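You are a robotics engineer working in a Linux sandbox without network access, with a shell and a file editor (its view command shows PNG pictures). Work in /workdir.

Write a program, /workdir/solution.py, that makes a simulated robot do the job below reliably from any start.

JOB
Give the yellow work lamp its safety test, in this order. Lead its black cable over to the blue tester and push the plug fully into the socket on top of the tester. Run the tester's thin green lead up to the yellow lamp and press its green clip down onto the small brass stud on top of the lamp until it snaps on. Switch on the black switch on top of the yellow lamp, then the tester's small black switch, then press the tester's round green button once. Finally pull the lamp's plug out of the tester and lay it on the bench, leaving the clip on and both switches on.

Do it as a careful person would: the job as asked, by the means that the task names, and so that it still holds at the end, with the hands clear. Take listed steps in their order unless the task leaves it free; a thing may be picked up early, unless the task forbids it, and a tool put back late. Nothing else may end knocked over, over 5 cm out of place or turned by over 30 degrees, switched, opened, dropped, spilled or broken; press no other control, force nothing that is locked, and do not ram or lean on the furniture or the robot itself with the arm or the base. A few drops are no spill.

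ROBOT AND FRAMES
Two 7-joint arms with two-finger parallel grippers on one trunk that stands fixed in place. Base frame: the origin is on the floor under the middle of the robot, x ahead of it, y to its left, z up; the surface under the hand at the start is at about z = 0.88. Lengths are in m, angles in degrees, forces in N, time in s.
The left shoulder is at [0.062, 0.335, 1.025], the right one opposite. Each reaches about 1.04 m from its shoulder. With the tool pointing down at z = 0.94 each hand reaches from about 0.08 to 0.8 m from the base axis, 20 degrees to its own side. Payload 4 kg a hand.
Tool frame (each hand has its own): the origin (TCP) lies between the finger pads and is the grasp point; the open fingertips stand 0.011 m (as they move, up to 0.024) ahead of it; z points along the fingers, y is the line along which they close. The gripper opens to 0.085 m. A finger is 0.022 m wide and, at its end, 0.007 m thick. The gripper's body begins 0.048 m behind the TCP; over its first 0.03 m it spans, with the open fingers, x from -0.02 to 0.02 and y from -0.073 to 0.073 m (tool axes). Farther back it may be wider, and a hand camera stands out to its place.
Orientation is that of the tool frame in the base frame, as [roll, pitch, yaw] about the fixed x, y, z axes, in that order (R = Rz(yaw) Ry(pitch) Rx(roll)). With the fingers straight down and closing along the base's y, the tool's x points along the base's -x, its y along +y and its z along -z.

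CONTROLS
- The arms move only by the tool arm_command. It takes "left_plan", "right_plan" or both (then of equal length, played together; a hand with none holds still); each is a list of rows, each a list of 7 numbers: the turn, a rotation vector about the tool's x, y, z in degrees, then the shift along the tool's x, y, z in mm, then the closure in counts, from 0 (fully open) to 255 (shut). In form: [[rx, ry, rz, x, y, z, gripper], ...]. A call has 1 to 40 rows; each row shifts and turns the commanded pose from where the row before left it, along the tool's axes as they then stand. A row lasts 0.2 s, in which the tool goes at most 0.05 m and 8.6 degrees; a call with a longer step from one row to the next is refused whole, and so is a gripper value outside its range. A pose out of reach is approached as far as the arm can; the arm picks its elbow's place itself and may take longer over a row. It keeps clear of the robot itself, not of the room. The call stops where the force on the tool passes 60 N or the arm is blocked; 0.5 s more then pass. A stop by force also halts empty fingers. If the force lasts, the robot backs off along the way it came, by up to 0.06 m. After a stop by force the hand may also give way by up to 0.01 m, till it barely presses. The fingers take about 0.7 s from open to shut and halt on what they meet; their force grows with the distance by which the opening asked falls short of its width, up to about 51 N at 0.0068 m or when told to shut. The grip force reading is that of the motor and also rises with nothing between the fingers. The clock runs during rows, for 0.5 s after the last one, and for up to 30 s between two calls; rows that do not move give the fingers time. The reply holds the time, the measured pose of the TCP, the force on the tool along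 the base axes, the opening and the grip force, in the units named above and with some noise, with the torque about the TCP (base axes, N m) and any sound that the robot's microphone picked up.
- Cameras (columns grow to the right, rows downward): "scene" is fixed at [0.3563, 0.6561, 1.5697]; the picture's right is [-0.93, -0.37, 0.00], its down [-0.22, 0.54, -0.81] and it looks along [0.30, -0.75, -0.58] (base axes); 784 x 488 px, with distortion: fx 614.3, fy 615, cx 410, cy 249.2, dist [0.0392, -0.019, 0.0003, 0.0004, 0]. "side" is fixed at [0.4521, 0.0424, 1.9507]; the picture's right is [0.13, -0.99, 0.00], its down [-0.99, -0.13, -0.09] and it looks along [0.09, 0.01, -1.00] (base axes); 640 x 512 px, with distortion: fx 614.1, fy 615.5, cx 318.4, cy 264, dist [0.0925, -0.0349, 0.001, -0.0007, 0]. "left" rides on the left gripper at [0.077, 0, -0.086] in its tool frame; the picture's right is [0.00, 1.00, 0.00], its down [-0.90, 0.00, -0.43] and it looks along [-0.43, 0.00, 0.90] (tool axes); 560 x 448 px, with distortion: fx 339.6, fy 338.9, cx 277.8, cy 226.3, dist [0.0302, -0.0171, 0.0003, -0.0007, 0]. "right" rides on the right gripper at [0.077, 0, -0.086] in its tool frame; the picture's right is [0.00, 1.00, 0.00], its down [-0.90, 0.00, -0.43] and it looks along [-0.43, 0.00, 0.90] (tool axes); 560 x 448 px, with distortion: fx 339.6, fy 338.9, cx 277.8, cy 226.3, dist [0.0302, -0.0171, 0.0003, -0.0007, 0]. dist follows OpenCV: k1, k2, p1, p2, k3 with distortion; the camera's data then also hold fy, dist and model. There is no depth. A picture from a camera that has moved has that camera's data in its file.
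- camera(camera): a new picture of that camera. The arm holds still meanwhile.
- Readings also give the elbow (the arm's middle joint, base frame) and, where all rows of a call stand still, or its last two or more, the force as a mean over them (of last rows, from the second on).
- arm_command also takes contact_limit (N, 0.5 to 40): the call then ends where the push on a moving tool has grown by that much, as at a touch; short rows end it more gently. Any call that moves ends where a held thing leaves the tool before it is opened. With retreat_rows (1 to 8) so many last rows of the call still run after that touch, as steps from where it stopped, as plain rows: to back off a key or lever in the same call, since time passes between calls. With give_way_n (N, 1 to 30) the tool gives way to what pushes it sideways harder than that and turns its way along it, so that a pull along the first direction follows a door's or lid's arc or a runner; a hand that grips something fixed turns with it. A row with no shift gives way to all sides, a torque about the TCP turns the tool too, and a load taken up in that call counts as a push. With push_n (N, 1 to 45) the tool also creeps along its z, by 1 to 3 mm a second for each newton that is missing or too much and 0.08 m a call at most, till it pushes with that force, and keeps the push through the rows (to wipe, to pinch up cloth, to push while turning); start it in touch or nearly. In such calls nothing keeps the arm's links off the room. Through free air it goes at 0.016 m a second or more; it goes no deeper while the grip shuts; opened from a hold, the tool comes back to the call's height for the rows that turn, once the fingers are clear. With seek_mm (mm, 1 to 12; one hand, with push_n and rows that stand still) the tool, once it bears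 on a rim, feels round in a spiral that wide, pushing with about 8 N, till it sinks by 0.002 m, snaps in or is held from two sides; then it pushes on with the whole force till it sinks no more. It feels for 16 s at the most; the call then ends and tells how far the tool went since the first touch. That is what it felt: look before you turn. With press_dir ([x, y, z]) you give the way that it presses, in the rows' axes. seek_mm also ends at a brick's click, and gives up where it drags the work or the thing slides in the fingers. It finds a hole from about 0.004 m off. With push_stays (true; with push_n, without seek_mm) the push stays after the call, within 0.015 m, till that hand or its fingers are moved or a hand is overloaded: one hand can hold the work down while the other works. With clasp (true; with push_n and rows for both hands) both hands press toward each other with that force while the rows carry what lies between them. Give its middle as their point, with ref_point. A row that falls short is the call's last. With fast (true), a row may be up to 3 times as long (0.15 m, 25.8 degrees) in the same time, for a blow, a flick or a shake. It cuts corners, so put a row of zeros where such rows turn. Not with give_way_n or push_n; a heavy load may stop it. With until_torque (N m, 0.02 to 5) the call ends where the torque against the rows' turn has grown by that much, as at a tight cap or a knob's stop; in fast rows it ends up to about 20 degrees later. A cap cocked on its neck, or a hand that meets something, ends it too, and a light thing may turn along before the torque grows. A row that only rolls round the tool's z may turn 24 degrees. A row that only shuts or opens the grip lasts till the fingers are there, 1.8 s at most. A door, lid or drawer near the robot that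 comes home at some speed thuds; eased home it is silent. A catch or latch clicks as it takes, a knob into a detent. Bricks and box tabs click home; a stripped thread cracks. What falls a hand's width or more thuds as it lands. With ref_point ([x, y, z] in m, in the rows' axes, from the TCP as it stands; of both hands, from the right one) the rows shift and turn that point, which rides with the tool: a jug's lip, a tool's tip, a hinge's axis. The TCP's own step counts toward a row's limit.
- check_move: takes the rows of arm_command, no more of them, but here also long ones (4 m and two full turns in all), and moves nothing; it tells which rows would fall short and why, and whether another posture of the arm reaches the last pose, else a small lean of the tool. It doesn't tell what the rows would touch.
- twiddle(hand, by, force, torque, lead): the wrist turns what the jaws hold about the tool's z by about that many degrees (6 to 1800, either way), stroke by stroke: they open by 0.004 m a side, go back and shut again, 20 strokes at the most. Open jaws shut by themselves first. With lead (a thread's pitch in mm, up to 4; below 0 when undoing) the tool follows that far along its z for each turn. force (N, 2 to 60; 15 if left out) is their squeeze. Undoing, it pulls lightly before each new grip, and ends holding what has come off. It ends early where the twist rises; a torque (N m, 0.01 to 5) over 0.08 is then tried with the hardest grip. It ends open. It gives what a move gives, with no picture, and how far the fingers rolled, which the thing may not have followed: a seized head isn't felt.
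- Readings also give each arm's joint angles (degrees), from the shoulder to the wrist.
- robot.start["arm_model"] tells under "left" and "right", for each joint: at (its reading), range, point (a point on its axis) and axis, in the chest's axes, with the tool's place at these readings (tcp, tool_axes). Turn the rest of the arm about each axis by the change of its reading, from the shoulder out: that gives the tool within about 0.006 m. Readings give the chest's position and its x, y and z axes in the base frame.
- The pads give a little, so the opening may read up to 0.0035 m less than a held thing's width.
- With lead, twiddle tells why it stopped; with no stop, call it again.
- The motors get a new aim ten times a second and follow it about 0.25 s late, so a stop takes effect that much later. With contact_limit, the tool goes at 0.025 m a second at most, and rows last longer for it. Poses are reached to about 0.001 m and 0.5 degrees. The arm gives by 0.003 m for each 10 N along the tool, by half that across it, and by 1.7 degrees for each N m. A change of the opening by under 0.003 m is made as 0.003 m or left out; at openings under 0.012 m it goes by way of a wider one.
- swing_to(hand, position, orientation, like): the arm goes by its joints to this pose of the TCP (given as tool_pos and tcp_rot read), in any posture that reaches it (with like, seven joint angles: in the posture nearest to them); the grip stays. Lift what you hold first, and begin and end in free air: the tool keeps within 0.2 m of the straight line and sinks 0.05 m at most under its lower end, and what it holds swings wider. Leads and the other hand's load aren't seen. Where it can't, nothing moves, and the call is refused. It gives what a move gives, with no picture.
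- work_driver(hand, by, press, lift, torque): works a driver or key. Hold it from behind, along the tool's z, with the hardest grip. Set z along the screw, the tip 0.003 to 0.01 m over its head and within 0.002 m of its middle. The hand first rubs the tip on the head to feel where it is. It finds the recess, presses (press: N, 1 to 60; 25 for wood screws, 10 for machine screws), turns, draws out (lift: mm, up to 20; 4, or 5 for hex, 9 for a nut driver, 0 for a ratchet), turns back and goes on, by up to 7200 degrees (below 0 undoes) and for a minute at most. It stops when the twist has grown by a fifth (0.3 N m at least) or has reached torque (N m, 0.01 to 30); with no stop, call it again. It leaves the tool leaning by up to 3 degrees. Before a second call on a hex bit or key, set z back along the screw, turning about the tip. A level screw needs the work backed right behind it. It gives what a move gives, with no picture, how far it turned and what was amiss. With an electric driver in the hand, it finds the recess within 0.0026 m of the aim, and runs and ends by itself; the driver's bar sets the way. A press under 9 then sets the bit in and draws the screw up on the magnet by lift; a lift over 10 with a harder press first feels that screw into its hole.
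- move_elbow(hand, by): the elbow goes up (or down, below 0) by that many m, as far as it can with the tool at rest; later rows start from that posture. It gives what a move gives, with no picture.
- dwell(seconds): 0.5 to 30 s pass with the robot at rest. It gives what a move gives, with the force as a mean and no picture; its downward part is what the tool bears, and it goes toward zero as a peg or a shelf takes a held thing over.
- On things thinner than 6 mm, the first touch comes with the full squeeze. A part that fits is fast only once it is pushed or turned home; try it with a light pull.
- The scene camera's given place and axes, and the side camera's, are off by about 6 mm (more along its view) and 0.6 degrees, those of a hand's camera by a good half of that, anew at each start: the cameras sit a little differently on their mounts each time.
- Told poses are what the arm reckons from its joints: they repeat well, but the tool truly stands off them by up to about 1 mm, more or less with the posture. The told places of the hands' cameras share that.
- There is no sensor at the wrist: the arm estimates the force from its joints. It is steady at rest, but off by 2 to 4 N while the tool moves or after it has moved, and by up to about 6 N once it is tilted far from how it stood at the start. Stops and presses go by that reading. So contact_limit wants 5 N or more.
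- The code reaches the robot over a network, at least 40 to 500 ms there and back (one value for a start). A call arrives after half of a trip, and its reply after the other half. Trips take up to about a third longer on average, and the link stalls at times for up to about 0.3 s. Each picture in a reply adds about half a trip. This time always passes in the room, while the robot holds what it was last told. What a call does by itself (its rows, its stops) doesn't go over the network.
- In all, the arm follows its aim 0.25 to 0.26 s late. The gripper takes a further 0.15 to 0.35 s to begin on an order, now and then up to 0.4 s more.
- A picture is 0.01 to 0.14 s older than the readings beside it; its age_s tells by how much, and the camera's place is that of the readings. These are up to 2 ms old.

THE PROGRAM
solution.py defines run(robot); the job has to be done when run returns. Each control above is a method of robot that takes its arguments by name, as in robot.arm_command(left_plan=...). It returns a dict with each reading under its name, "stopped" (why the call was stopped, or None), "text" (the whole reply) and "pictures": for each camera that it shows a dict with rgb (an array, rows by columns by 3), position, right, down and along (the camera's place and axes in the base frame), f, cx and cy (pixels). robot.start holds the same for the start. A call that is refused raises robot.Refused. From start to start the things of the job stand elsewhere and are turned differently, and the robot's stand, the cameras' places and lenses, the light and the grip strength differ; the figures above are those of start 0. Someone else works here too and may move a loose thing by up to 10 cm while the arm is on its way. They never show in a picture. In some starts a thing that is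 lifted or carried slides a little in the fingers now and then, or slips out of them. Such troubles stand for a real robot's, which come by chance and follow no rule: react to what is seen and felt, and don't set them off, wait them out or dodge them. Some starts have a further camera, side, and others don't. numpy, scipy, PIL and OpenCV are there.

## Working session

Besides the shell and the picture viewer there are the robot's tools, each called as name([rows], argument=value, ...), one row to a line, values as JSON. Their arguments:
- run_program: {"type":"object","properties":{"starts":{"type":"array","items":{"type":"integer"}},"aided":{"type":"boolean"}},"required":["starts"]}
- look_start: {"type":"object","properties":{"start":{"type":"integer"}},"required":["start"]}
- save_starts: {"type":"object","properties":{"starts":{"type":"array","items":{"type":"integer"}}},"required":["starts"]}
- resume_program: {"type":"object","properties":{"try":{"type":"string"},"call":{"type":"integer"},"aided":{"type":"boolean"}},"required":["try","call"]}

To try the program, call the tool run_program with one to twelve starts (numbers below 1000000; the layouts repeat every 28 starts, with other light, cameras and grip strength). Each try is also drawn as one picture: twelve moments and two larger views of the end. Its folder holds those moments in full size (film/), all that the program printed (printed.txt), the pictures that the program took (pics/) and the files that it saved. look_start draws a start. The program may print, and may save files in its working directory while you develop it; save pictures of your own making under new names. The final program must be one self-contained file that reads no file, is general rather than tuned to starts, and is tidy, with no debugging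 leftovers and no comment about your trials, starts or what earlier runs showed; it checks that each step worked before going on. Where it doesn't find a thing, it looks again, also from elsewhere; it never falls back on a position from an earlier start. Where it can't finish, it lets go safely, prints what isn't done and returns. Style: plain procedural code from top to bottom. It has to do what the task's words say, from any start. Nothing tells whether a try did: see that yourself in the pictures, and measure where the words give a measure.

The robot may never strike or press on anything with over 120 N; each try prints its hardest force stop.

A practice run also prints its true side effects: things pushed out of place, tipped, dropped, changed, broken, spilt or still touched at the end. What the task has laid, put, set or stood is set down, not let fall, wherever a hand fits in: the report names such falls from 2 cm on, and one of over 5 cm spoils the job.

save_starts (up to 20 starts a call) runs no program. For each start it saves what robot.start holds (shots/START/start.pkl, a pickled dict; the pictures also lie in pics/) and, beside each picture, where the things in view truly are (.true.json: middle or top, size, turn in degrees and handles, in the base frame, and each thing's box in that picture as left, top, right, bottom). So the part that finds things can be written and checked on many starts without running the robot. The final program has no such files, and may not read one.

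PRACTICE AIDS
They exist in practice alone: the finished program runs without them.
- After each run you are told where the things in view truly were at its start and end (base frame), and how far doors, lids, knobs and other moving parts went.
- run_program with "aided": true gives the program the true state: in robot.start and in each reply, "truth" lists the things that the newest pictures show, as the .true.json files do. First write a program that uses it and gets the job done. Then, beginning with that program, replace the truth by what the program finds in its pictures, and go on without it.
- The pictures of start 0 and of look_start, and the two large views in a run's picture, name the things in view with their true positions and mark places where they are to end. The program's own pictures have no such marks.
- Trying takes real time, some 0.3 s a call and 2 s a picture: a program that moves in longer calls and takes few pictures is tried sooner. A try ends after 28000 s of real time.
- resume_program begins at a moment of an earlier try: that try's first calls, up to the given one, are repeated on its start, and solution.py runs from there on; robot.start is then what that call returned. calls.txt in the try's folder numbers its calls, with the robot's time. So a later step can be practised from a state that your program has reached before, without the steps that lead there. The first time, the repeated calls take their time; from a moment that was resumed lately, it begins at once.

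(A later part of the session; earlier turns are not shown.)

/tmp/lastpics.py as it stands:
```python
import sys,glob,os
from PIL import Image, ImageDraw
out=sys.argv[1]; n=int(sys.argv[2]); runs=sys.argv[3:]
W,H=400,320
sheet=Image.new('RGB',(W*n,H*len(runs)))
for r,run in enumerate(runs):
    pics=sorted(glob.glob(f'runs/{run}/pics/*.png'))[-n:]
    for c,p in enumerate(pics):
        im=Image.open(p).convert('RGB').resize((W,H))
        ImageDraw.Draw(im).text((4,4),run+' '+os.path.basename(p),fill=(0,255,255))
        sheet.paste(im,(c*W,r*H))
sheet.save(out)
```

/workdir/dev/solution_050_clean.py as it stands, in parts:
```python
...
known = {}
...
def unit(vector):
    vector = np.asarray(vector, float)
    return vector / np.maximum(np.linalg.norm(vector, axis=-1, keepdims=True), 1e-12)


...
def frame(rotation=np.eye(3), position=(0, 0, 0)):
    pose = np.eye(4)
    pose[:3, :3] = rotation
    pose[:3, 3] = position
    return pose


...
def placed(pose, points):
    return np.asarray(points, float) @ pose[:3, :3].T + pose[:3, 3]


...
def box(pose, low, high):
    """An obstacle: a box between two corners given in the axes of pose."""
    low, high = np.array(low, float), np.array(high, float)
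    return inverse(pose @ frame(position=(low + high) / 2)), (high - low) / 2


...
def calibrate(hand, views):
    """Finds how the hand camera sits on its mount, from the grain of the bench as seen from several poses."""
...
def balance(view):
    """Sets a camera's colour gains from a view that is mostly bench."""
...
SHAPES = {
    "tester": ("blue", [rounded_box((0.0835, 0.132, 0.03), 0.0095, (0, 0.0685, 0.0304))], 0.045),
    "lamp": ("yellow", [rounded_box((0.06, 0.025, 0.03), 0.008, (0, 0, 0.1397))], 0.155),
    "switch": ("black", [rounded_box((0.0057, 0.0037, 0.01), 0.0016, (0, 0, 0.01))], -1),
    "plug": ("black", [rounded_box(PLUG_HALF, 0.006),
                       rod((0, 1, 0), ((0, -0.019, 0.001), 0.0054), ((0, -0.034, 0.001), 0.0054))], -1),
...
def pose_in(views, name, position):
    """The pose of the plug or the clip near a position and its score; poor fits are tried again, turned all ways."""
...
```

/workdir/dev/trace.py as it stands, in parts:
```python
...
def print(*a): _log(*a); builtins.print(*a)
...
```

```bash
cd /workdir; cat > /tmp/fit432.py <<'E'
import glob,json,sys,numpy as np, warnings
warnings.simplefilter('ignore')
import importlib.util
from PIL import Image
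spec=importlib.util.spec_from_file_location('S','/workdir/dev/solution_050_clean.py'); S=importlib.util.module_from_spec(spec); spec.loader.exec_module(S)
from scipy.spatial.transform import Rotation as R
def load(p):
    j=json.load(open(p[:-4]+'.json')); cam=p.split('_')[-1][:-4]
    v={'camera':cam,**j,'rgb':np.array(Image.open(p).convert('RGB'))}
    v['told']=S.frame(S.unit([v['right'],v['down'],v['along']]).T,v['position'])
    v['pose']=v['told']@S.known['mount error'].get(cam,np.eye(4)); v['screens']=[]
    v['tool']=v['told']
    if cam not in S.known['gain']: S.balance(v)
    return v
run,near,names=sys.argv[1],eval(sys.argv[2]),sys.argv[3:]
S.known.update({'mount error':{},'gain':{},'random':np.random.default_rng(0),'clip is on':False})
ps=sorted(glob.glob(f'/workdir/runs/{run}/pics/*.png'))
cam=names[0].split('_')[1]
sv=[load(p) for p in ps if p.endswith(cam+'.png') and '/000' not in p][:4]
S.calibrate(cam,sv)
vs=[load(f'/workdir/runs/{run}/pics/{n}.png') for n in names]
S.obstacles=lambda *a,**k:[S.box(S.frame(position=(0.6,0,0.86)),(-1,-1,-0.02),(1,1,0.02))]
pose,score=S.pose_in(vs,'plug',np.array(near))
low=[S.placed(pose,p)[:,2].min()-S.BENCH_Z for p in (*S.SHAPES['plug'][1],S.PIN_TIPS)]
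print(pose[:3,3],R.from_matrix(pose[:3,:3]).as_euler('xyz',degrees=True),score,np.round(np.array(low)*1e3,1))
E
python3 /tmp/fit432.py 050_start432 "[0.836,-0.051,0.914]" 257_right 260_right 263_right 266_right; grep -n "best_find plug" runs/031_start66/trace.txt | tail -2 | cut -c1-200;  python3 /tmp/lastpics.py /tmp/a.png 4 031_start66 039_start339
```

```text
[ 0.84356496 -0.04824393  0.90846107] [122.8744833  -44.92594042  81.86834474] 0.9199906529356299 [ 3.4  3.5 33.7]
45:  44.0    best_find plug (v20,v22) [0.79, -0.19, 0.898] -> ([[789.3, -188.4, 908.1] [27.9, 0.1, -57.6]],0.915) cpu 0.6
278: 248.6      best_find plug (v118,v121) [0.8, -0.134, 0.912] -> ([[799.2, -189.4, 913.9] [2.2, -56.0, 117.5]],0.718) cpu 1.0
```

View /tmp/a.png

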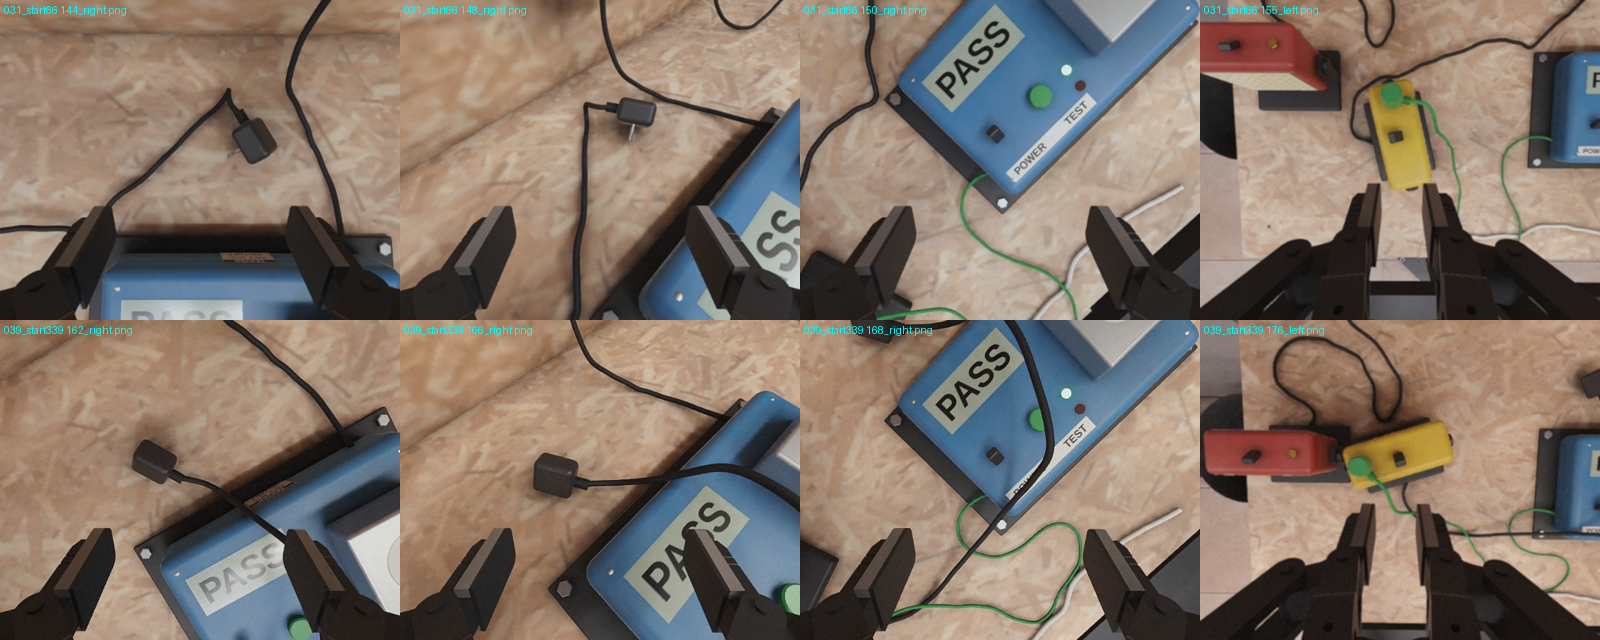

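```bash
cd /workdir; show(){ echo "== $1"; awk -v a=$2 -v b=$3 '$2>=a && $2<=b {printf "%s:%s:%s ", $1,$2,substr($4,1,4)} END{print ""}' runs/$1/calls.txt; }; show 050_start438 60 90; show 050_start438 125 146; show 050_start436 155 176; show 050_start436 207 220; show 050_start436 300 386; show 050_start440 70 96; show 050_start440 215 249; show 050_start432 170 286; cat dev/parts/40_motion.py
```

```text
== 050_start438
25:63.2:arm_ 26:64.5:arm_ 27:66.2:arm_ 28:66.3:came 29:69.8:arm_ 30:71.8:arm_ 31:76.6:arm_ 32:78.2:arm_ 33:80.1:arm_ 34:81.7:arm_ 35:86.3:arm_ 36:86.5:came 37:86.7:came 38:89.8:arm_ 39:90.0:came 
== 050_start438
57:128.3:arm_ 58:128.4:came 59:131.9:arm_ 60:133.7:arm_ 61:138.6:arm_ 62:142.3:arm_ 63:144.3:move 64:144.5:came 
== 050_start436
73:156.6:move 74:156.7:came 75:159.9:arm_ 76:161.8:arm_ 77:163.7:arm_ 78:165.3:arm_ 79:167.2:arm_ 80:168.9:arm_ 81:172.5:arm_ 82:174.4:swin 83:174.5:came 84:174.7:came 
== 050_start436
104:208.8:move 105:208.9:came 106:212.4:arm_ 107:214.3:arm_ 108:216.1:arm_ 109:219.2:arm_ 110:219.4:came 
== 050_start436
154:300.6:arm_ 155:302.1:move 156:303.5:swin 157:303.6:came 158:305.5:arm_ 159:306.9:arm_ 160:309.1:arm_ 161:311.0:arm_ 162:313.6:arm_ 163:315.7:arm_ 164:317.8:arm_ 165:319.6:arm_ 166:321.6:arm_ 167:322.9:move 168:323.0:came 169:326.5:arm_ 170:326.6:came 171:332.6:arm_ 172:334.2:swin 173:334.3:came 174:336.2:arm_ 175:337.8:arm_ 176:340.0:arm_ 177:341.4:arm_ 178:344.0:arm_ 179:346.1:arm_ 180:347.3:arm_ 181:349.1:arm_ 182:351.1:arm_ 183:352.3:move 184:352.6:came 185:356.1:arm_ 186:356.2:came 187:367.3:arm_ 188:369.0:move 189:370.7:swin 190:372.1:swin 191:372.2:came 192:374.1:arm_ 193:375.5:arm_ 194:377.7:arm_ 195:379.3:arm_ 196:381.9:arm_ 197:383.5:arm_ 198:383.7:came 
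== 050_start440
28:71.5:move 29:71.7:came 30:75.2:arm_ 31:76.1:arm_ 32:77.4:arm_ 33:79.3:arm_ 34:80.7:arm_ 35:86.0:arm_ 36:87.3:arm_ 37:88.4:arm_ 38:90.3:swin 39:94.6:arm_ 40:94.8:came 
== 050_start440
93:216.3:move 94:216.6:came 95:225.3:arm_ 96:227.9:swin 97:233.1:arm_ 98:234.5:move 99:235.8:arm_ 100:236.9:arm_ 101:237.1:came 102:240.4:arm_ 103:242.6:arm_ 104:244.6:arm_ 105:248.1:arm_ 106:248.3:came 
== 050_start432
76:170.3:arm_ 77:171.5:arm_ 78:172.6:arm_ 79:172.7:came 80:177.5:arm_ 81:178.8:arm_ 82:179.8:arm_ 83:179.9:came 84:180.2:came 85:181.9:arm_ 86:184.6:arm_ 87:186.7:arm_ 88:188.7:arm_ 89:190.4:arm_ 90:207.4:arm_ 91:209.4:arm_ 92:211.5:arm_ 93:213.1:arm_ 94:214.8:arm_ 95:219.3:arm_ 96:220.7:arm_ 97:222.5:arm_ 98:222.6:came 99:224.5:arm_ 100:225.8:arm_ 101:230.4:arm_ 102:230.6:came 103:230.8:came 104:232.7:arm_ 105:234.5:arm_ 106:236.5:arm_ 107:238.6:arm_ 108:240.2:arm_ 109:253.4:arm_ 110:255.5:arm_ 111:257.5:arm_ 112:259.1:arm_ 113:260.8:arm_ 114:265.6:arm_ 115:269.8:arm_ 116:274.1:arm_ 117:276.0:arm_ 118:277.2:arm_ 119:279.1:arm_ 120:280.9:arm_ 121:284.6:arm_ 122:284.8:came 123:285.0:came 


# ---------------------------------------------------------------- moving the arms

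def other_hand(hand):
    return HANDS[hand == "left"]


def shoulder(hand):
    return np.array(known["model"][hand]["point"][1]) + known["chest"]


def joints(hand):
    return np.array(known["reading"][f"{hand}_joint angles"], float)


def measured(hand):
    reading = known["reading"]
    rotation = Rotation.from_euler("xyz", reading[f"{hand}_tcp_rot"], degrees=True).as_matrix()
    return frame(rotation, reading[f"{hand}_tool_pos"])


def aim(hand):
    """The pose that the hand was last told to take."""
    return known["aim"][hand]


def force(hand):
    return np.array(known["reading"][f"{hand}_wrist_force"], float)


def opening(hand):
    return known["reading"][f"{hand}_width"]


def call(control, **arguments):
    """Uses one of the robot's controls and keeps the readings and the sounds of its reply."""
    reply = getattr(known["robot"], control)(**arguments)
    known["sounds"] += [line for line in reply["text"].splitlines() if line.startswith("heard")]
    if control != "camera":
        known["reading"] = reply
    return reply


def listen():
    known["sounds"] = []


def heard(sound):
    """Whether there was such a sound since listening began."""
    return any(sound in line for line in known["sounds"])


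def plan_of(hand, rows):
    return {f"{hand}_plan": [[float(value) for value in row] + [known["closure"][hand]] for row in rows]}


def cut_short():
    """Whether the last move was stopped, or fell short because a pose was out of reach."""
    return bool(known["reading"]["stopped"]) or "out of reach" in known["reading"]["text"]


def send(hand, rows, **options):
    """Plays rows on one hand; tells whether they ran to their end."""
    for first in range(0, len(rows), 40):
        call("arm_command", **plan_of(hand, rows[first:first + 40]), **options)
        if cut_short() or "push_n" in options:
            known["aim"][hand] = measured(hand)
            return not cut_short()
    return True


def rows_along(start, poses, pace):
    rows = []
    for goal in poses:
        shift = goal[:3, 3] - start[:3, 3]
        spin = Rotation.from_matrix(start[:3, :3].T @ goal[:3, :3]).as_rotvec(degrees=True)
        count = int(max(np.linalg.norm(shift) / pace, np.linalg.norm(spin) / min(8.0, 300 * pace))) + 1
        for pose in between(start, goal, np.arange(count) / count):
            rows.append(np.r_[spin / count, 1000 * pose[:3, :3].T @ shift / count])
        start = goal
    return rows


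def move(hand, *poses, pace=0.035, **options):
    """Straight moves through these poses, at pace metres a row; tells whether nothing stopped them."""
    rows = rows_along(aim(hand), poses, pace)
    known["aim"][hand] = poses[-1]
    return send(hand, rows + [np.zeros(6)], **options)


def move_both(goals):
    """Straight moves of both hands at once, well above the bench."""
    rows = {hand: rows_along(aim(hand), [goals[hand]], 0.04) for hand in HANDS}
    count = max(map(len, rows.values())) + 1
    plans = [plan_of(hand, rows[hand] + [np.zeros(6)] * (count - len(rows[hand]))) for hand in HANDS]
    call("arm_command", **plans[0], **plans[1])
    known["aim"] = {hand: measured(hand) if cut_short() else goals[hand] for hand in HANDS}


def off_aim(hand, slack=0.0018):
    return distance_between(aim(hand), measured(hand)) > slack or turn_between(aim(hand), measured(hand)) > 1.5


def forget_strain(hand):
    """In free air: lets the arm catch up with its aim, or else makes the aim agree with the arm."""
    if off_aim(hand):
        send(hand, [np.zeros(6)] * 3)
    if off_aim(hand):
        known["aim"][hand] = measured(hand)


def settle_at(hand, goal, pace=0.015):
    """Moves to a pose in free air and takes out what the arm misses it by; tells whether it is there."""
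    move(hand, goal, pace=pace)
    for _ in range(2):
        if distance_between(goal, measured(hand)) < 0.0009 and turn_between(goal, measured(hand)) < 0.9:
            break
        move(hand, between(aim(hand), aim(hand) @ inverse(measured(hand)) @ goal, [0.75])[0])
    return distance_between(goal, measured(hand)) < 0.004 and turn_between(goal, measured(hand)) < 5


def want_fingers(hand, width):
    """Sets the opening that the next rows ask for."""
    known["closure"][hand] = int(np.clip(round(255 * (1 - width / OPEN)), 0, 255))


def set_fingers(hand, width):
    want_fingers(hand, width)
    send(hand, [np.zeros(6)])


def press(hand, push, rows=7, **options):
    """Pushes straight down with this force."""
    down = -aim(hand)[2, :3]
    send(hand, [np.zeros(6)] * rows, push_n=push, press_dir=down.tolist(), **options)


def press_till_snap(hand, pushes):
    """Presses harder and harder till something snaps in, then eases off; tells whether it did."""
    for push in pushes:
        if not heard("snap"):
            press(hand, push)
    if not heard("snap") and force(hand)[2] > 38:
        send(hand, [np.r_[0, 0, 0, -aim(hand)[2, :3]]] * 5 + [np.zeros(6)] * 2)
    press(hand, 2, rows=5)
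    return heard("snap")


def raise_elbow(hand):
    ideal = arm_chain(hand, elbow_up(hand, aim(hand)[None]))[1][0, 3]
    elbow = np.array(known["reading"][f"{hand}_elbow"])
    if np.linalg.norm(ideal - elbow) > 0.06 and ideal[2] - elbow[2] > 0.005:
        try:
            call("move_elbow", hand=hand, by=float(ideal[2] - elbow[2]))
        except known["robot"].Refused:
            return


def travel(hand, goal, load=None, leave_out=(), pace=0.04, extra_cost=None):
    """Takes the hand to a pose by a way that is clear of everything known; tells whether it got there."""
    forget_strain(hand)
    width = max(opening(hand), OPEN * (1 - known["closure"][hand] / 255))
    for count, spread in ((40, 0.7), (200, 1.3), (400, 1.8)):
        routes = detours(hand, goal, count, spread)
        cost = trace(hand, routes, width, load, leave_out)
        if extra_cost:
            cost = cost + [extra_cost(route) for route in routes]
        if np.isfinite(cost.min()):
            if not move(hand, *routes[np.argmin(cost)], pace=pace):
                return False
            raise_elbow(hand)
            forget_strain(hand)
            if 0.001 < distance_between(goal, aim(hand)) < 0.03:
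                move(hand, goal, pace=0.01)
            return distance_between(goal, measured(hand)) < 0.008
    return False


def mirrored(hand, position, heading, tilt):
    """A pose of the left hand, or its mirror image for the right one."""
    side = 1 if hand == "left" else -1
    return tool_pose(np.array(position) * [1, side, 1], side * heading, tilt)


def rest_pose(hand):
    return mirrored(hand, (0.42, 0.36, 1.27), 0, 35)


def swing(hand, goal, angles):
    """Takes the hand to a pose by its joints, in the posture nearest to these angles, if the arm can."""
    orientation = Rotation.from_matrix(goal[:3, :3]).as_euler("xyz", degrees=True).tolist()
    try:
        call("swing_to", hand=hand, position=goal[:3, 3].tolist(), orientation=orientation, like=angles.tolist())
    except known["robot"].Refused:
        return
    known["aim"][hand] = measured(hand) if cut_short() else goal


def swing_to_rest(hand):
    """Swings a hand that is well above the bench to its rest, in the posture with the elbow up."""
    swing(hand, rest_pose(hand), elbow_up(hand, rest_pose(hand)[None])[0])
    forget_strain(hand)


def swing_elbow_in(hand):
    """Swings the elbow inward with the tool at rest; that shares an upward pull out among the shoulder's joints."""
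    goal, angles = aim(hand), joints(hand)[None]
    upright = elbow_up(hand, goal[None])[0]
    for _ in range(6):
        for _ in range(4):
            free = np.linalg.svd(jacobian(*arm_chain(hand, angles))[0])[2][-1]
            angles = step_joints(hand, angles + 6 * np.sign(free[0]) * free, goal[None], 2)
        if joints(hand)[0] - upright[0] > 41 or clearance(hand, angles, opening(hand))[0] < 0.005:
            break
        swing(hand, goal, angles[0])
    forget_strain(hand)


def park(hand):
    """Takes an empty hand back to its rest."""
    goal = rest_pose(hand)
    if (distance_between(aim(hand), goal) > 0.01 or turn_between(aim(hand), goal) > 3) and not travel(hand, goal):
        return False
    if np.abs(joints(hand) - elbow_up(hand, goal[None])[0]).max() > 20:
        swing_to_rest(hand)
    return True
```

run_program(starts=[421,422,423,424,425,427,428,429,431,433,435,437], aided=false)

```text
start 421: the program ran to its end; ended at 309 s after 144 calls; force stops 0; side effects: none; picture: runs/051_start421/film.png
truly, at the start (base frame, m): yellow task lamp plug middle [0.926, 0.038, 0.902], turned -175.0 degrees; test outlet on top of the appliance tester middle [0.65, -0.195, 0.958], turned 90.0 degrees; yellow task lamp middle [0.545, 0.397, 0.967], turned 105.0 degrees; yellow task lamp switch middle [0.55, 0.398, 1.06], turned to -0.0 degrees (shut 0.0, open 60.0); appliance tester power switch middle [0.615, -0.035, 0.95], turned to -0.0 degrees (shut 0.0, open 60.0); appliance tester test button middle [0.62, -0.09, 0.944], slid to -0.0 (shut 0.0, open 0.004); voltage pen switch middle [0.467, -0.333, 0.908], turned to -0.0 degrees (shut 0.0, open 60.0); voltage pen middle [0.457, -0.385, 0.891], turned 170.0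 degrees; earth test lead middle [0.509, -0.034, 0.883]; electrician bench second drawer middle [0.576, -0.312, 0.762], slid to 0.0 (shut 0.0, open 0.34); white flex offcut middle [0.432, 0.025, 0.883]
truly, at the end (base frame, m): yellow task lamp plug middle [0.838, -0.084, 0.902], turned 121.0 degrees; test outlet on top of the appliance tester middle [0.65, -0.195, 0.958], turned 90.0 degrees; yellow task lamp middle [0.547, 0.397, 0.967], turned 108.0 degrees; yellow task lamp switch middle [0.542, 0.396, 1.06], turned to 60.0 degrees (shut 0.0, open 60.0); appliance tester power switch middle [0.625, -0.035, 0.95], turned to 60.0 degrees (shut 0.0, open 60.0); appliance tester test button middle [0.62, -0.09, 0.944], slid to -0.0 (shut 0.0, open 0.004); green earth clip middle [0.535, 0.435, 1.071], turned -46.0 degrees; heat gun dial middle [0.555, -0.6, 1.095], turned to 0.0 degrees (shut 0.0, open 120.0); red task lamp switch middle [0.695, 0.43, 1.06], turned to -0.0 degrees (shut 0.0, open 60.0); voltage pen switch middle [0.467, -0.333, 0.908], turned to -0.0 degrees (shut 0.0, open 60.0); voltage pen middle [0.457, -0.385, 0.891], turned 170.0 degrees; earth test lead middle [0.503, 0.17, 0.915]; red task lamp middle [0.7, 0.43, 0.967], turned -90.0 degrees; box of cable clips middle [0.797, -0.442, 1.472], turned -92.0 degrees; ceiling rose middle [0.81, 0.41, 1.467], turned -89.0 degrees; ceiling rose middle [0.81, 0.31, 1.467], turned -89.0 degrees
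truly, parts that move: yellow task lamp switch turns from 0 (shut) to 60 (open) degrees: -0 at the start, -0 to 60 on the way, 60 at the end; appliance tester power switch turns from 0 (shut) to 60 (open) degrees: -0 at the start, -0 to 60 on the way, 60 at the end; appliance tester test button slides from 0 (shut) to 4 (open) mm: -0 at the start, -0 to 2.8 on the way, -0 at the end; voltage pen switch turns from 0 (shut) to 60 (open) degrees: -0 at the start, -0 to -0 on the way, -0 at the end; electrician bench second drawer slides from 0 (shut) to 340 (open) mm: 0 at the start, 0 to 0 on the way, 0 at the end; red task lamp switch turns from 0 (shut) to 60 (open) degrees: -0 at the start, -0 to -0 on the way, -0 at the end; electrician bench first drawer slides from 0 (shut) to 340 (open) mm: 0 at the start, 0 to 0 on the way, 0 at the end; heat gun dial turns from 0 (shut) to 120 (open) degrees: 0 at the start, 0 to 0 on the way, 0 at the end
Done: find the tester and the lamp
Done: plug the lamp into the tester
Done: snap the clip onto the stud
Done: switch the lamp on
Done: switch the tester on
Done: press the test button
Done: unplug the lamp and lay the plug on the bench
Done: see that the clip and both switches are still on

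start 422: the program ran to its end; ended at 302 s after 140 calls; force stops 0; side effects: none; picture: runs/051_start422/film.png
truly, at the start (base frame, m): yellow task lamp plug middle [0.744, 0.128, 0.902], turned 169.0 degrees; test outlet on top of the appliance tester middle [0.55, -0.195, 0.958], turned 90.0 degrees; yellow task lamp middle [0.548, 0.254, 0.967], turned -26.0 degrees; yellow task lamp switch middle [0.546, 0.25, 1.06], turned to -0.0 degrees (shut 0.0, open 60.0); appliance tester power switch middle [0.515, -0.035, 0.95], turned to -0.0 degrees (shut 0.0, open 60.0); appliance tester test button middle [0.52, -0.09, 0.944], slid to -0.0 (shut 0.0, open 0.004); voltage pen switch middle [0.367, -0.333, 0.908], turned to -0.0 degrees (shut 0.0, open 60.0); voltage pen middle [0.357, -0.385, 0.891], turned 170.0 degrees; heat gun dial middle [0.455, -0.6, 1.095], turned to 0.0 degrees (shut 0.0, open 120.0); electrician bench second drawer middle [0.476, -0.312, 0.762], slid to 0.0 (shut 0.0, open 0.34); earth test lead middle [0.409, -0.034, 0.883]; heat gun lead middle [0.712, -0.528, 1.041]; green earth clip middle [0.47, 0.12, 0.897], turned -90.0 degrees; red task lamp switch middle [0.595, 0.43, 1.06], turned to -0.0 degrees (shut 0.0, open 60.0); ceiling rose middle [0.71, 0.21, 1.467], turned -88.0 degrees; white flex offcut middle [0.332, 0.025, 0.883]
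truly, at the end (base frame, m): yellow task lamp plug middle [0.709, -0.083, 0.902], turned 151.0 degrees; test outlet on top of the appliance tester middle [0.55, -0.195, 0.958], turned 90.0 degrees; yellow task lamp middle [0.548, 0.253, 0.967], turned -26.0 degrees; yellow task lamp switch middle [0.55, 0.258, 1.06], turned to 60.0 degrees (shut 0.0, open 60.0); appliance tester power switch middle [0.525, -0.035, 0.95], turned to 60.0 degrees (shut 0.0, open 60.0); appliance tester test button middle [0.52, -0.09, 0.944], slid to -0.0 (shut 0.0, open 0.004); red task lamp switch middle [0.595, 0.43, 1.06], turned to -0.0 degrees (shut 0.0, open 60.0); green earth clip middle [0.584, 0.236, 1.071], turned -50.0 degrees; heat gun dial middle [0.455, -0.6, 1.095], turned to 0.0 degrees (shut 0.0, open 120.0); ceiling rose middle [0.71, 0.41, 1.467], turned -89.0 degrees; ceiling rose middle [0.71, 0.31, 1.467], turned -89.0 degrees; red task lamp middle [0.6, 0.43, 0.967], turned -90.0 degrees; voltage pen switch middle [0.367, -0.333, 0.908], turned to -0.0 degrees (shut 0.0, open 60.0); ceiling rose middle [0.71, 0.21, 1.467], turned -88.0 degrees; voltage pen middle [0.357, -0.385, 0.891], turned 170.0 degrees; heat gun lead middle [0.712, -0.528, 1.041]
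truly, parts that move: yellow task lamp switch turns from 0 (shut) to 60 (open) degrees: -0 at the start, -0 to 60 on the way, 60 at the end; appliance tester power switch turns from 0 (shut) to 60 (open) degrees: -0 at the start, -0 to 60 on the way, 60 at the end; appliance tester test button slides from 0 (shut) to 4 (open) mm: -0 at the start, -0 to 3 on the way, -0 at the end; voltage pen switch turns from 0 (shut) to 60 (open) degrees: -0 at the start, -0 to -0 on the way, -0 at the end; heat gun dial turns from 0 (shut) to 120 (open) degrees: 0 at the start, 0 to 0 on the way, 0 at the end; electrician bench second drawer slides from 0 (shut) to 340 (open) mm: 0 at the start, 0 to 0 on the way, 0 at the end; red task lamp switch turns from 0 (shut) to 60 (open) degrees: -0 at the start, -0 to -0 on the way, -0 at the end; electrician bench first drawer slides from 0 (shut) to 340 (open) mm: 0 at the start, 0 to 0 on the way, 0 at the end
Done: find the tester and the lamp
Done: plug the lamp into the tester
Done: snap the clip onto the stud
Done: switch the lamp on
Done: switch the tester on
Done: press the test button
Done: unplug the lamp and lay the plug on the bench
Done: see that the clip and both switches are still on

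start 423: the program ran to its end; ended at 297 s after 143 calls; force stops 0; side effects: none; picture: runs/051_start423/film.png
truly, at the start (base frame, m): yellow task lamp plug middle [0.685, 0.065, 0.902], turned -36.0 degrees; test outlet on top of the appliance tester middle [0.55, -0.195, 0.958], turned 90.0 degrees; yellow task lamp middle [0.598, 0.276, 0.967], turned 106.0 degrees; yellow task lamp switch middle [0.603, 0.277, 1.06], turned to -0.0 degrees (shut 0.0, open 60.0); appliance tester power switch middle [0.515, -0.035, 0.95], turned to -0.0 degrees (shut 0.0, open 60.0); appliance tester test button middle [0.52, -0.09, 0.944], slid to -0.0 (shut 0.0, open 0.004); voltage pen switch middle [0.367, -0.333, 0.908], turned to -0.0 degrees (shut 0.0, open 60.0); voltage pen middle [0.357, -0.385, 0.891], turned 170.0 degrees; heat gun dial middle [0.455, -0.6, 1.095], turned to 0.0 degrees (shut 0.0, open 120.0); electrician bench second drawer middle [0.476, -0.312, 0.762], slid to 0.0 (shut 0.0, open 0.34); earth test lead middle [0.407, -0.034, 0.883]; heat gun lead middle [0.712, -0.528, 1.041]; green earth clip middle [0.459, 0.117, 0.897], turned -94.0 degrees; ceiling rose middle [0.71, 0.21, 1.467], turned -88.0 degrees; white flex offcut middle [0.332, 0.025, 0.883]; yellow task lamp lead middle [0.543, 0.048, 0.926]
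truly, at the end (base frame, m): yellow task lamp plug middle [0.716, -0.059, 0.901], turned -51.0 degrees; test outlet on top of the appliance tester middle [0.55, -0.195, 0.958], turned 90.0 degrees; yellow task lamp middle [0.598, 0.276, 0.967], turned 108.0 degrees; yellow task lamp switch middle [0.594, 0.275, 1.06], turned to 60.0 degrees (shut 0.0, open 60.0); appliance tester power switch middle [0.525, -0.035, 0.95], turned to 60.0 degrees (shut 0.0, open 60.0); appliance tester test button middle [0.52, -0.09, 0.944], slid to -0.0 (shut 0.0, open 0.004); green earth clip middle [0.586, 0.314, 1.071], turned -49.0 degrees; red task lamp switch middle [0.595, 0.43, 1.06], turned to -0.0 degrees (shut 0.0, open 60.0); heat gun dial middle [0.455, -0.6, 1.095], turned to 0.0 degrees (shut 0.0, open 120.0); ceiling rose middle [0.71, 0.41, 1.467], turned -89.0 degrees; ceiling rose middle [0.71, 0.31, 1.467], turned -89.0 degrees; red task lamp middle [0.6, 0.43, 0.967], turned -90.0 degrees; cross screwdriver middle [0.703, -0.25, 1.465], turned -92.0 degrees; voltage pen switch middle [0.367, -0.333, 0.908], turned to -0.0 degrees (shut 0.0, open 60.0); ceiling rose middle [0.71, 0.21, 1.467], turned -88.0 degrees; voltage pen middle [0.357, -0.385, 0.891], turned 170.0 degrees
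truly, parts that move: yellow task lamp switch turns from 0 (shut) to 60 (open) degrees: -0 at the start, -0 to 60 on the way, 60 at the end; appliance tester power switch turns from 0 (shut) to 60 (open) degrees: -0 at the start, -0 to 60 on the way, 60 at the end; appliance tester test button slides from 0 (shut) to 4 (open) mm: -0 at the start, -0 to 3 on the way, -0 at the end; voltage pen switch turns from 0 (shut) to 60 (open) degrees: -0 at the start, -0 to -0 on the way, -0 at the end; heat gun dial turns from 0 (shut) to 120 (open) degrees: 0 at the start, 0 to 0 on the way, 0 at the end; electrician bench second drawer slides from 0 (shut) to 340 (open) mm: 0 at the start, 0 to 0 on the way, 0 at the end; red task lamp switch turns from 0 (shut) to 60 (open) degrees: -0 at the start, -0 to -0 on the way, -0 at the end; electrician bench first drawer slides from 0 (shut) to 340 (open) mm: 0 at the start, 0 to 0 on the way, 0 at the end
Done: find the tester and the lamp
Done: plug the lamp into the tester
Done: snap the clip onto the stud
Done: switch the lamp on
Done: switch the tester on
Done: press the test button
Done: unplug the lamp and lay the plug on the bench
Done: see that the clip and both switches are still on

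start 424: the program ran to its end; ended at 326 s after 157 calls; force stops 0; side effects: none; picture: runs/051_start424/film.png
truly, at the start (base frame, m): yellow task lamp plug middle [0.752, 0.047, 0.902], turned 173.0 degrees; test outlet on top of the appliance tester middle [0.55, -0.145, 0.958], turned 90.0 degrees; yellow task lamp middle [0.614, 0.165, 0.967], turned -173.0 degrees; yellow task lamp switch middle [0.613, 0.17, 1.06], turned to -0.0 degrees (shut 0.0, open 60.0); appliance tester power switch middle [0.515, 0.015, 0.95], turned to -0.0 degrees (shut 0.0, open 60.0); appliance tester test button middle [0.52, -0.04, 0.944], slid to -0.0 (shut 0.0, open 0.004); voltage pen switch middle [0.367, -0.283, 0.908], turned to -0.0 degrees (shut 0.0, open 60.0); heat gun dial middle [0.455, -0.55, 1.095], turned to 0.0 degrees (shut 0.0, open 120.0); voltage pen middle [0.357, -0.335, 0.891], turned 170.0 degrees; heat gun lead middle [0.712, -0.478, 1.041]; electrician bench second drawer middle [0.476, -0.262, 0.762], slid to 0.0 (shut 0.0, open 0.34); green earth clip middle [0.47, 0.17, 0.897], turned -90.0 degrees; white flex offcut middle [0.332, 0.075, 0.883]; hank of earth sleeving middle [0.717, 0.125, 1.461], turned -90.0 degrees; ceiling rose middle [0.71, 0.26, 1.467], turned -88.0 degrees; earth test lead middle [0.409, 0.016, 0.883]
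truly, at the end (base frame, m): yellow task lamp plug middle [0.715, 0.004, 0.898], turned 55.0 degrees; test outlet on top of the appliance tester middle [0.55, -0.145, 0.958], turned 90.0 degrees; yellow task lamp middle [0.614, 0.165, 0.967], turned -174.0 degrees; yellow task lamp switch middle [0.614, 0.16, 1.06], turned to 60.0 degrees (shut 0.0, open 60.0); appliance tester power switch middle [0.525, 0.015, 0.95], turned to 60.0 degrees (shut 0.0, open 60.0); appliance tester test button middle [0.52, -0.04, 0.944], slid to -0.0 (shut 0.0, open 0.004); heat gun dial middle [0.455, -0.55, 1.095], turned to 0.0 degrees (shut 0.0, open 120.0); red task lamp switch middle [0.595, 0.48, 1.06], turned to -0.0 degrees (shut 0.0, open 60.0); green earth clip middle [0.574, 0.16, 1.071], turned -29.0 degrees; ceiling rose middle [0.71, 0.26, 1.467], turned -88.0 degrees; red task lamp middle [0.6, 0.48, 0.967], turned -90.0 degrees; voltage pen switch middle [0.367, -0.283, 0.908], turned to -0.0 degrees (shut 0.0, open 60.0); cross screwdriver middle [0.703, -0.2, 1.465], turned -92.0 degrees; voltage pen middle [0.357, -0.335, 0.891], turned 170.0 degrees; heat gun lead middle [0.712, -0.478, 1.041]; hank of earth sleeving middle [0.717, 0.125, 1.461], turned -90.0 degrees
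truly, parts that move: yellow task lamp switch turns from 0 (shut) to 60 (open) degrees: -0 at the start, -0 to 60 on the way, 60 at the end; appliance tester power switch turns from 0 (shut) to 60 (open) degrees: -0 at the start, -0 to 60 on the way, 60 at the end; appliance tester test button slides from 0 (shut) to 4 (open) mm: -0 at the start, -0 to 3.5 on the way, -0 at the end; voltage pen switch turns from 0 (shut) to 60 (open) degrees: -0 at the start, -0 to -0 on the way, -0 at the end; heat gun dial turns from 0 (shut) to 120 (open) degrees: 0 at the start, 0 to 0 on the way, 0 at the end; electrician bench second drawer slides from 0 (shut) to 340 (open) mm: 0 at the start, 0 to 0 on the way, 0 at the end; red task lamp switch turns from 0 (shut) to 60 (open) degrees: -0 at the start, -0 to -0 on the way, -0 at the end; electrician bench first drawer slides from 0 (shut) to 340 (open) mm: 0 at the start, 0 to 0 on the way, 0 at the end
Done: find the tester and the lamp
Done: plug the lamp into the tester
Done: snap the clip onto the stud
Done: switch the lamp on
Done: switch the tester on
Done: press the test button
Done: unplug the lamp and lay the plug on the bench
Done: see that the clip and both switches are still on

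start 425: the program ran to its end; ended at 330 s after 135 calls; force stops 0; side effects: none; picture: runs/051_start425/film.png
truly, at the start (base frame, m): yellow task lamp plug middle [0.786, -0.051, 0.902], turned -103.0 degrees; test outlet on top of the appliance tester middle [0.55, -0.245, 0.958], turned 90.0 degrees; yellow task lamp middle [0.434, 0.33, 0.967], turned -139.0 degrees; yellow task lamp switch middle [0.431, 0.334, 1.06], turned to -0.0 degrees (shut 0.0, open 60.0); appliance tester power switch middle [0.515, -0.085, 0.95], turned to -0.0 degrees (shut 0.0, open 60.0); appliance tester test button middle [0.52, -0.14, 0.944], slid to -0.0 (shut 0.0, open 0.004); voltage pen switch middle [0.367, -0.383, 0.908], turned to -0.0 degrees (shut 0.0, open 60.0); voltage pen middle [0.357, -0.435, 0.891], turned 170.0 degrees; heat gun dial middle [0.455, -0.65, 1.095], turned to 0.0 degrees (shut 0.0, open 120.0); earth test lead middle [0.409, -0.084, 0.883]; electrician bench second drawer middle [0.476, -0.362, 0.762], slid to 0.0 (shut 0.0, open 0.34); white flex offcut middle [0.332, -0.025, 0.883]; red task lamp switch middle [0.595, 0.38, 1.06], turned to -0.0 degrees (shut 0.0, open 60.0); ceiling rose middle [0.71, 0.16, 1.467], turned -88.0 degrees; green earth clip middle [0.47, 0.07, 0.897], turned -90.0 degrees; ceiling rose middle [0.71, 0.26, 1.467], turned -89.0 degrees
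truly, at the end (base frame, m): yellow task lamp plug middle [0.71, -0.125, 0.9], turned -103.0 degrees; test outlet on top of the appliance tester middle [0.55, -0.245, 0.958], turned 90.0 degrees; yellow task lamp middle [0.433, 0.33, 0.967], turned -138.0 degrees; yellow task lamp switch middle [0.437, 0.327, 1.06], turned to 60.0 degrees (shut 0.0, open 60.0); appliance tester power switch middle [0.525, -0.085, 0.95], turned to 60.0 degrees (shut 0.0, open 60.0); appliance tester test button middle [0.52, -0.14, 0.944], slid to -0.0 (shut 0.0, open 0.004); green earth clip middle [0.403, 0.304, 1.071], turned -29.0 degrees; red task lamp switch middle [0.595, 0.38, 1.06], turned to -0.0 degrees (shut 0.0, open 60.0); heat gun dial middle [0.455, -0.65, 1.095], turned to 0.0 degrees (shut 0.0, open 120.0); ceiling rose middle [0.71, 0.36, 1.467], turned -89.0 degrees; red task lamp middle [0.6, 0.38, 0.967], turned -90.0 degrees; ceiling rose middle [0.71, 0.26, 1.467], turned -89.0 degrees; voltage pen switch middle [0.367, -0.383, 0.908], turned to -0.0 degrees (shut 0.0, open 60.0); voltage pen middle [0.357, -0.435, 0.891], turned 170.0 degrees; ceiling rose middle [0.71, 0.16, 1.467], turned -88.0 degrees; heat gun lead middle [0.712, -0.578, 1.041]
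truly, parts that move: yellow task lamp switch turns from 0 (shut) to 60 (open) degrees: -0 at the start, -0 to 60 on the way, 60 at the end; appliance tester power switch turns from 0 (shut) to 60 (open) degrees: -0 at the start, -0 to 60 on the way, 60 at the end; appliance tester test button slides from 0 (shut) to 4 (open) mm: -0 at the start, -0 to 2.8 on the way, -0 at the end; voltage pen switch turns from 0 (shut) to 60 (open) degrees: -0 at the start, -0 to -0 on the way, -0 at the end; heat gun dial turns from 0 (shut) to 120 (open) degrees: 0 at the start, 0 to 0 on the way, 0 at the end; electrician bench second drawer slides from 0 (shut) to 340 (open) mm: 0 at the start, 0 to 0 on the way, 0 at the end; red task lamp switch turns from 0 (shut) to 60 (open) degrees: -0 at the start, -0 to -0 on the way, -0 at the end; electrician bench first drawer slides from 0 (shut) to 340 (open) mm: 0 at the start, 0 to 0 on the way, 0 at the end
Done: find the tester and the lamp
Done: plug the lamp into the tester
Done: snap the clip onto the stud
Done: switch the lamp on
Done: switch the tester on
Done: press the test button
Done: unplug the lamp and lay the plug on the bench
Done: see that the clip and both switches are still on

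start 427: the program ran to its end; ended at 298 s after 133 calls; force stops 0; side effects: none; picture: runs/051_start427/film.png
truly, at the start (base frame, m): yellow task lamp plug middle [0.822, 0.161, 0.902], turned -116.0 degrees; test outlet on top of the appliance tester middle [0.55, -0.195, 0.958], turned 90.0 degrees; yellow task lamp middle [0.55, 0.272, 0.967], turned 169.0 degrees; yellow task lamp switch middle [0.551, 0.277, 1.06], turned to -0.0 degrees (shut 0.0, open 60.0); appliance tester power switch middle [0.515, -0.035, 0.95], turned to -0.0 degrees (shut 0.0, open 60.0); appliance tester test button middle [0.52, -0.09, 0.944], slid to -0.0 (shut 0.0, open 0.004); voltage pen switch middle [0.367, -0.333, 0.908], turned to -0.0 degrees (shut 0.0, open 60.0); voltage pen middle [0.357, -0.385, 0.891], turned 170.0 degrees; electrician bench second drawer middle [0.476, -0.312, 0.762], slid to 0.0 (shut 0.0, open 0.34); earth test lead middle [0.409, -0.034, 0.883]; heat gun lead middle [0.712, -0.528, 1.041]; red task lamp switch middle [0.595, 0.43, 1.06], turned to -0.0 degrees (shut 0.0, open 60.0); green earth clip middle [0.47, 0.12, 0.897], turned -90.0 degrees; white flex offcut middle [0.332, 0.025, 0.883]
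truly, at the end (base frame, m): yellow task lamp plug middle [0.704, -0.075, 0.901], turned -144.0 degrees; test outlet on top of the appliance tester middle [0.55, -0.195, 0.958], turned 90.0 degrees; yellow task lamp middle [0.55, 0.272, 0.967], turned 169.0 degrees; yellow task lamp switch middle [0.549, 0.267, 1.06], turned to 60.0 degrees (shut 0.0, open 60.0); appliance tester power switch middle [0.525, -0.035, 0.95], turned to 60.0 degrees (shut 0.0, open 60.0); appliance tester test button middle [0.52, -0.09, 0.944], slid to -0.0 (shut 0.0, open 0.004); green earth clip middle [0.511, 0.28, 1.071], turned -31.0 degrees; red task lamp switch middle [0.595, 0.43, 1.06], turned to -0.0 degrees (shut 0.0, open 60.0); heat gun dial middle [0.455, -0.6, 1.095], turned to 0.0 degrees (shut 0.0, open 120.0); box of cable clips middle [0.697, -0.442, 1.472], turned -92.0 degrees; red task lamp middle [0.6, 0.43, 0.967], turned -90.0 degrees; cross screwdriver middle [0.703, -0.25, 1.465], turned -92.0 degrees; voltage pen switch middle [0.367, -0.333, 0.908], turned to -0.0 degrees (shut 0.0, open 60.0); ceiling rose middle [0.71, 0.21, 1.467], turned -88.0 degrees; voltage pen middle [0.357, -0.385, 0.891], turned 170.0 degrees; box of cable clips middle [0.697, -0.535, 1.472], turned -89.0 degrees
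truly, parts that move: yellow task lamp switch turns from 0 (shut) to 60 (open) degrees: -0 at the start, -0 to 60 on the way, 60 at the end; appliance tester power switch turns from 0 (shut) to 60 (open) degrees: -0 at the start, -0 to 60 on the way, 60 at the end; appliance tester test button slides from 0 (shut) to 4 (open) mm: -0 at the start, -0 to 3.6 on the way, -0 at the end; voltage pen switch turns from 0 (shut) to 60 (open) degrees: -0 at the start, -0 to -0 on the way, -0 at the end; electrician bench second drawer slides from 0 (shut) to 340 (open) mm: 0 at the start, 0 to 0 on the way, 0 at the end; red task lamp switch turns from 0 (shut) to 60 (open) degrees: -0 at the start, -0 to -0 on the way, -0 at the end; electrician bench first drawer slides from 0 (shut) to 340 (open) mm: 0 at the start, 0 to 0 on the way, 0 at the end; heat gun dial turns from 0 (shut) to 120 (open) degrees: 0 at the start, 0 to 0 on the way, 0 at the end
Done: find the tester and the lamp
Done: plug the lamp into the tester
Done: snap the clip onto the stud
Done: switch the lamp on
Done: switch the tester on
Done: press the test button
Done: unplug the lamp and lay the plug on the bench
Done: see that the clip and both switches are still on

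start 428: the program ran to its end; ended at 307 s after 134 calls; force stops 0; side effects: none; picture: runs/051_start428/film.png
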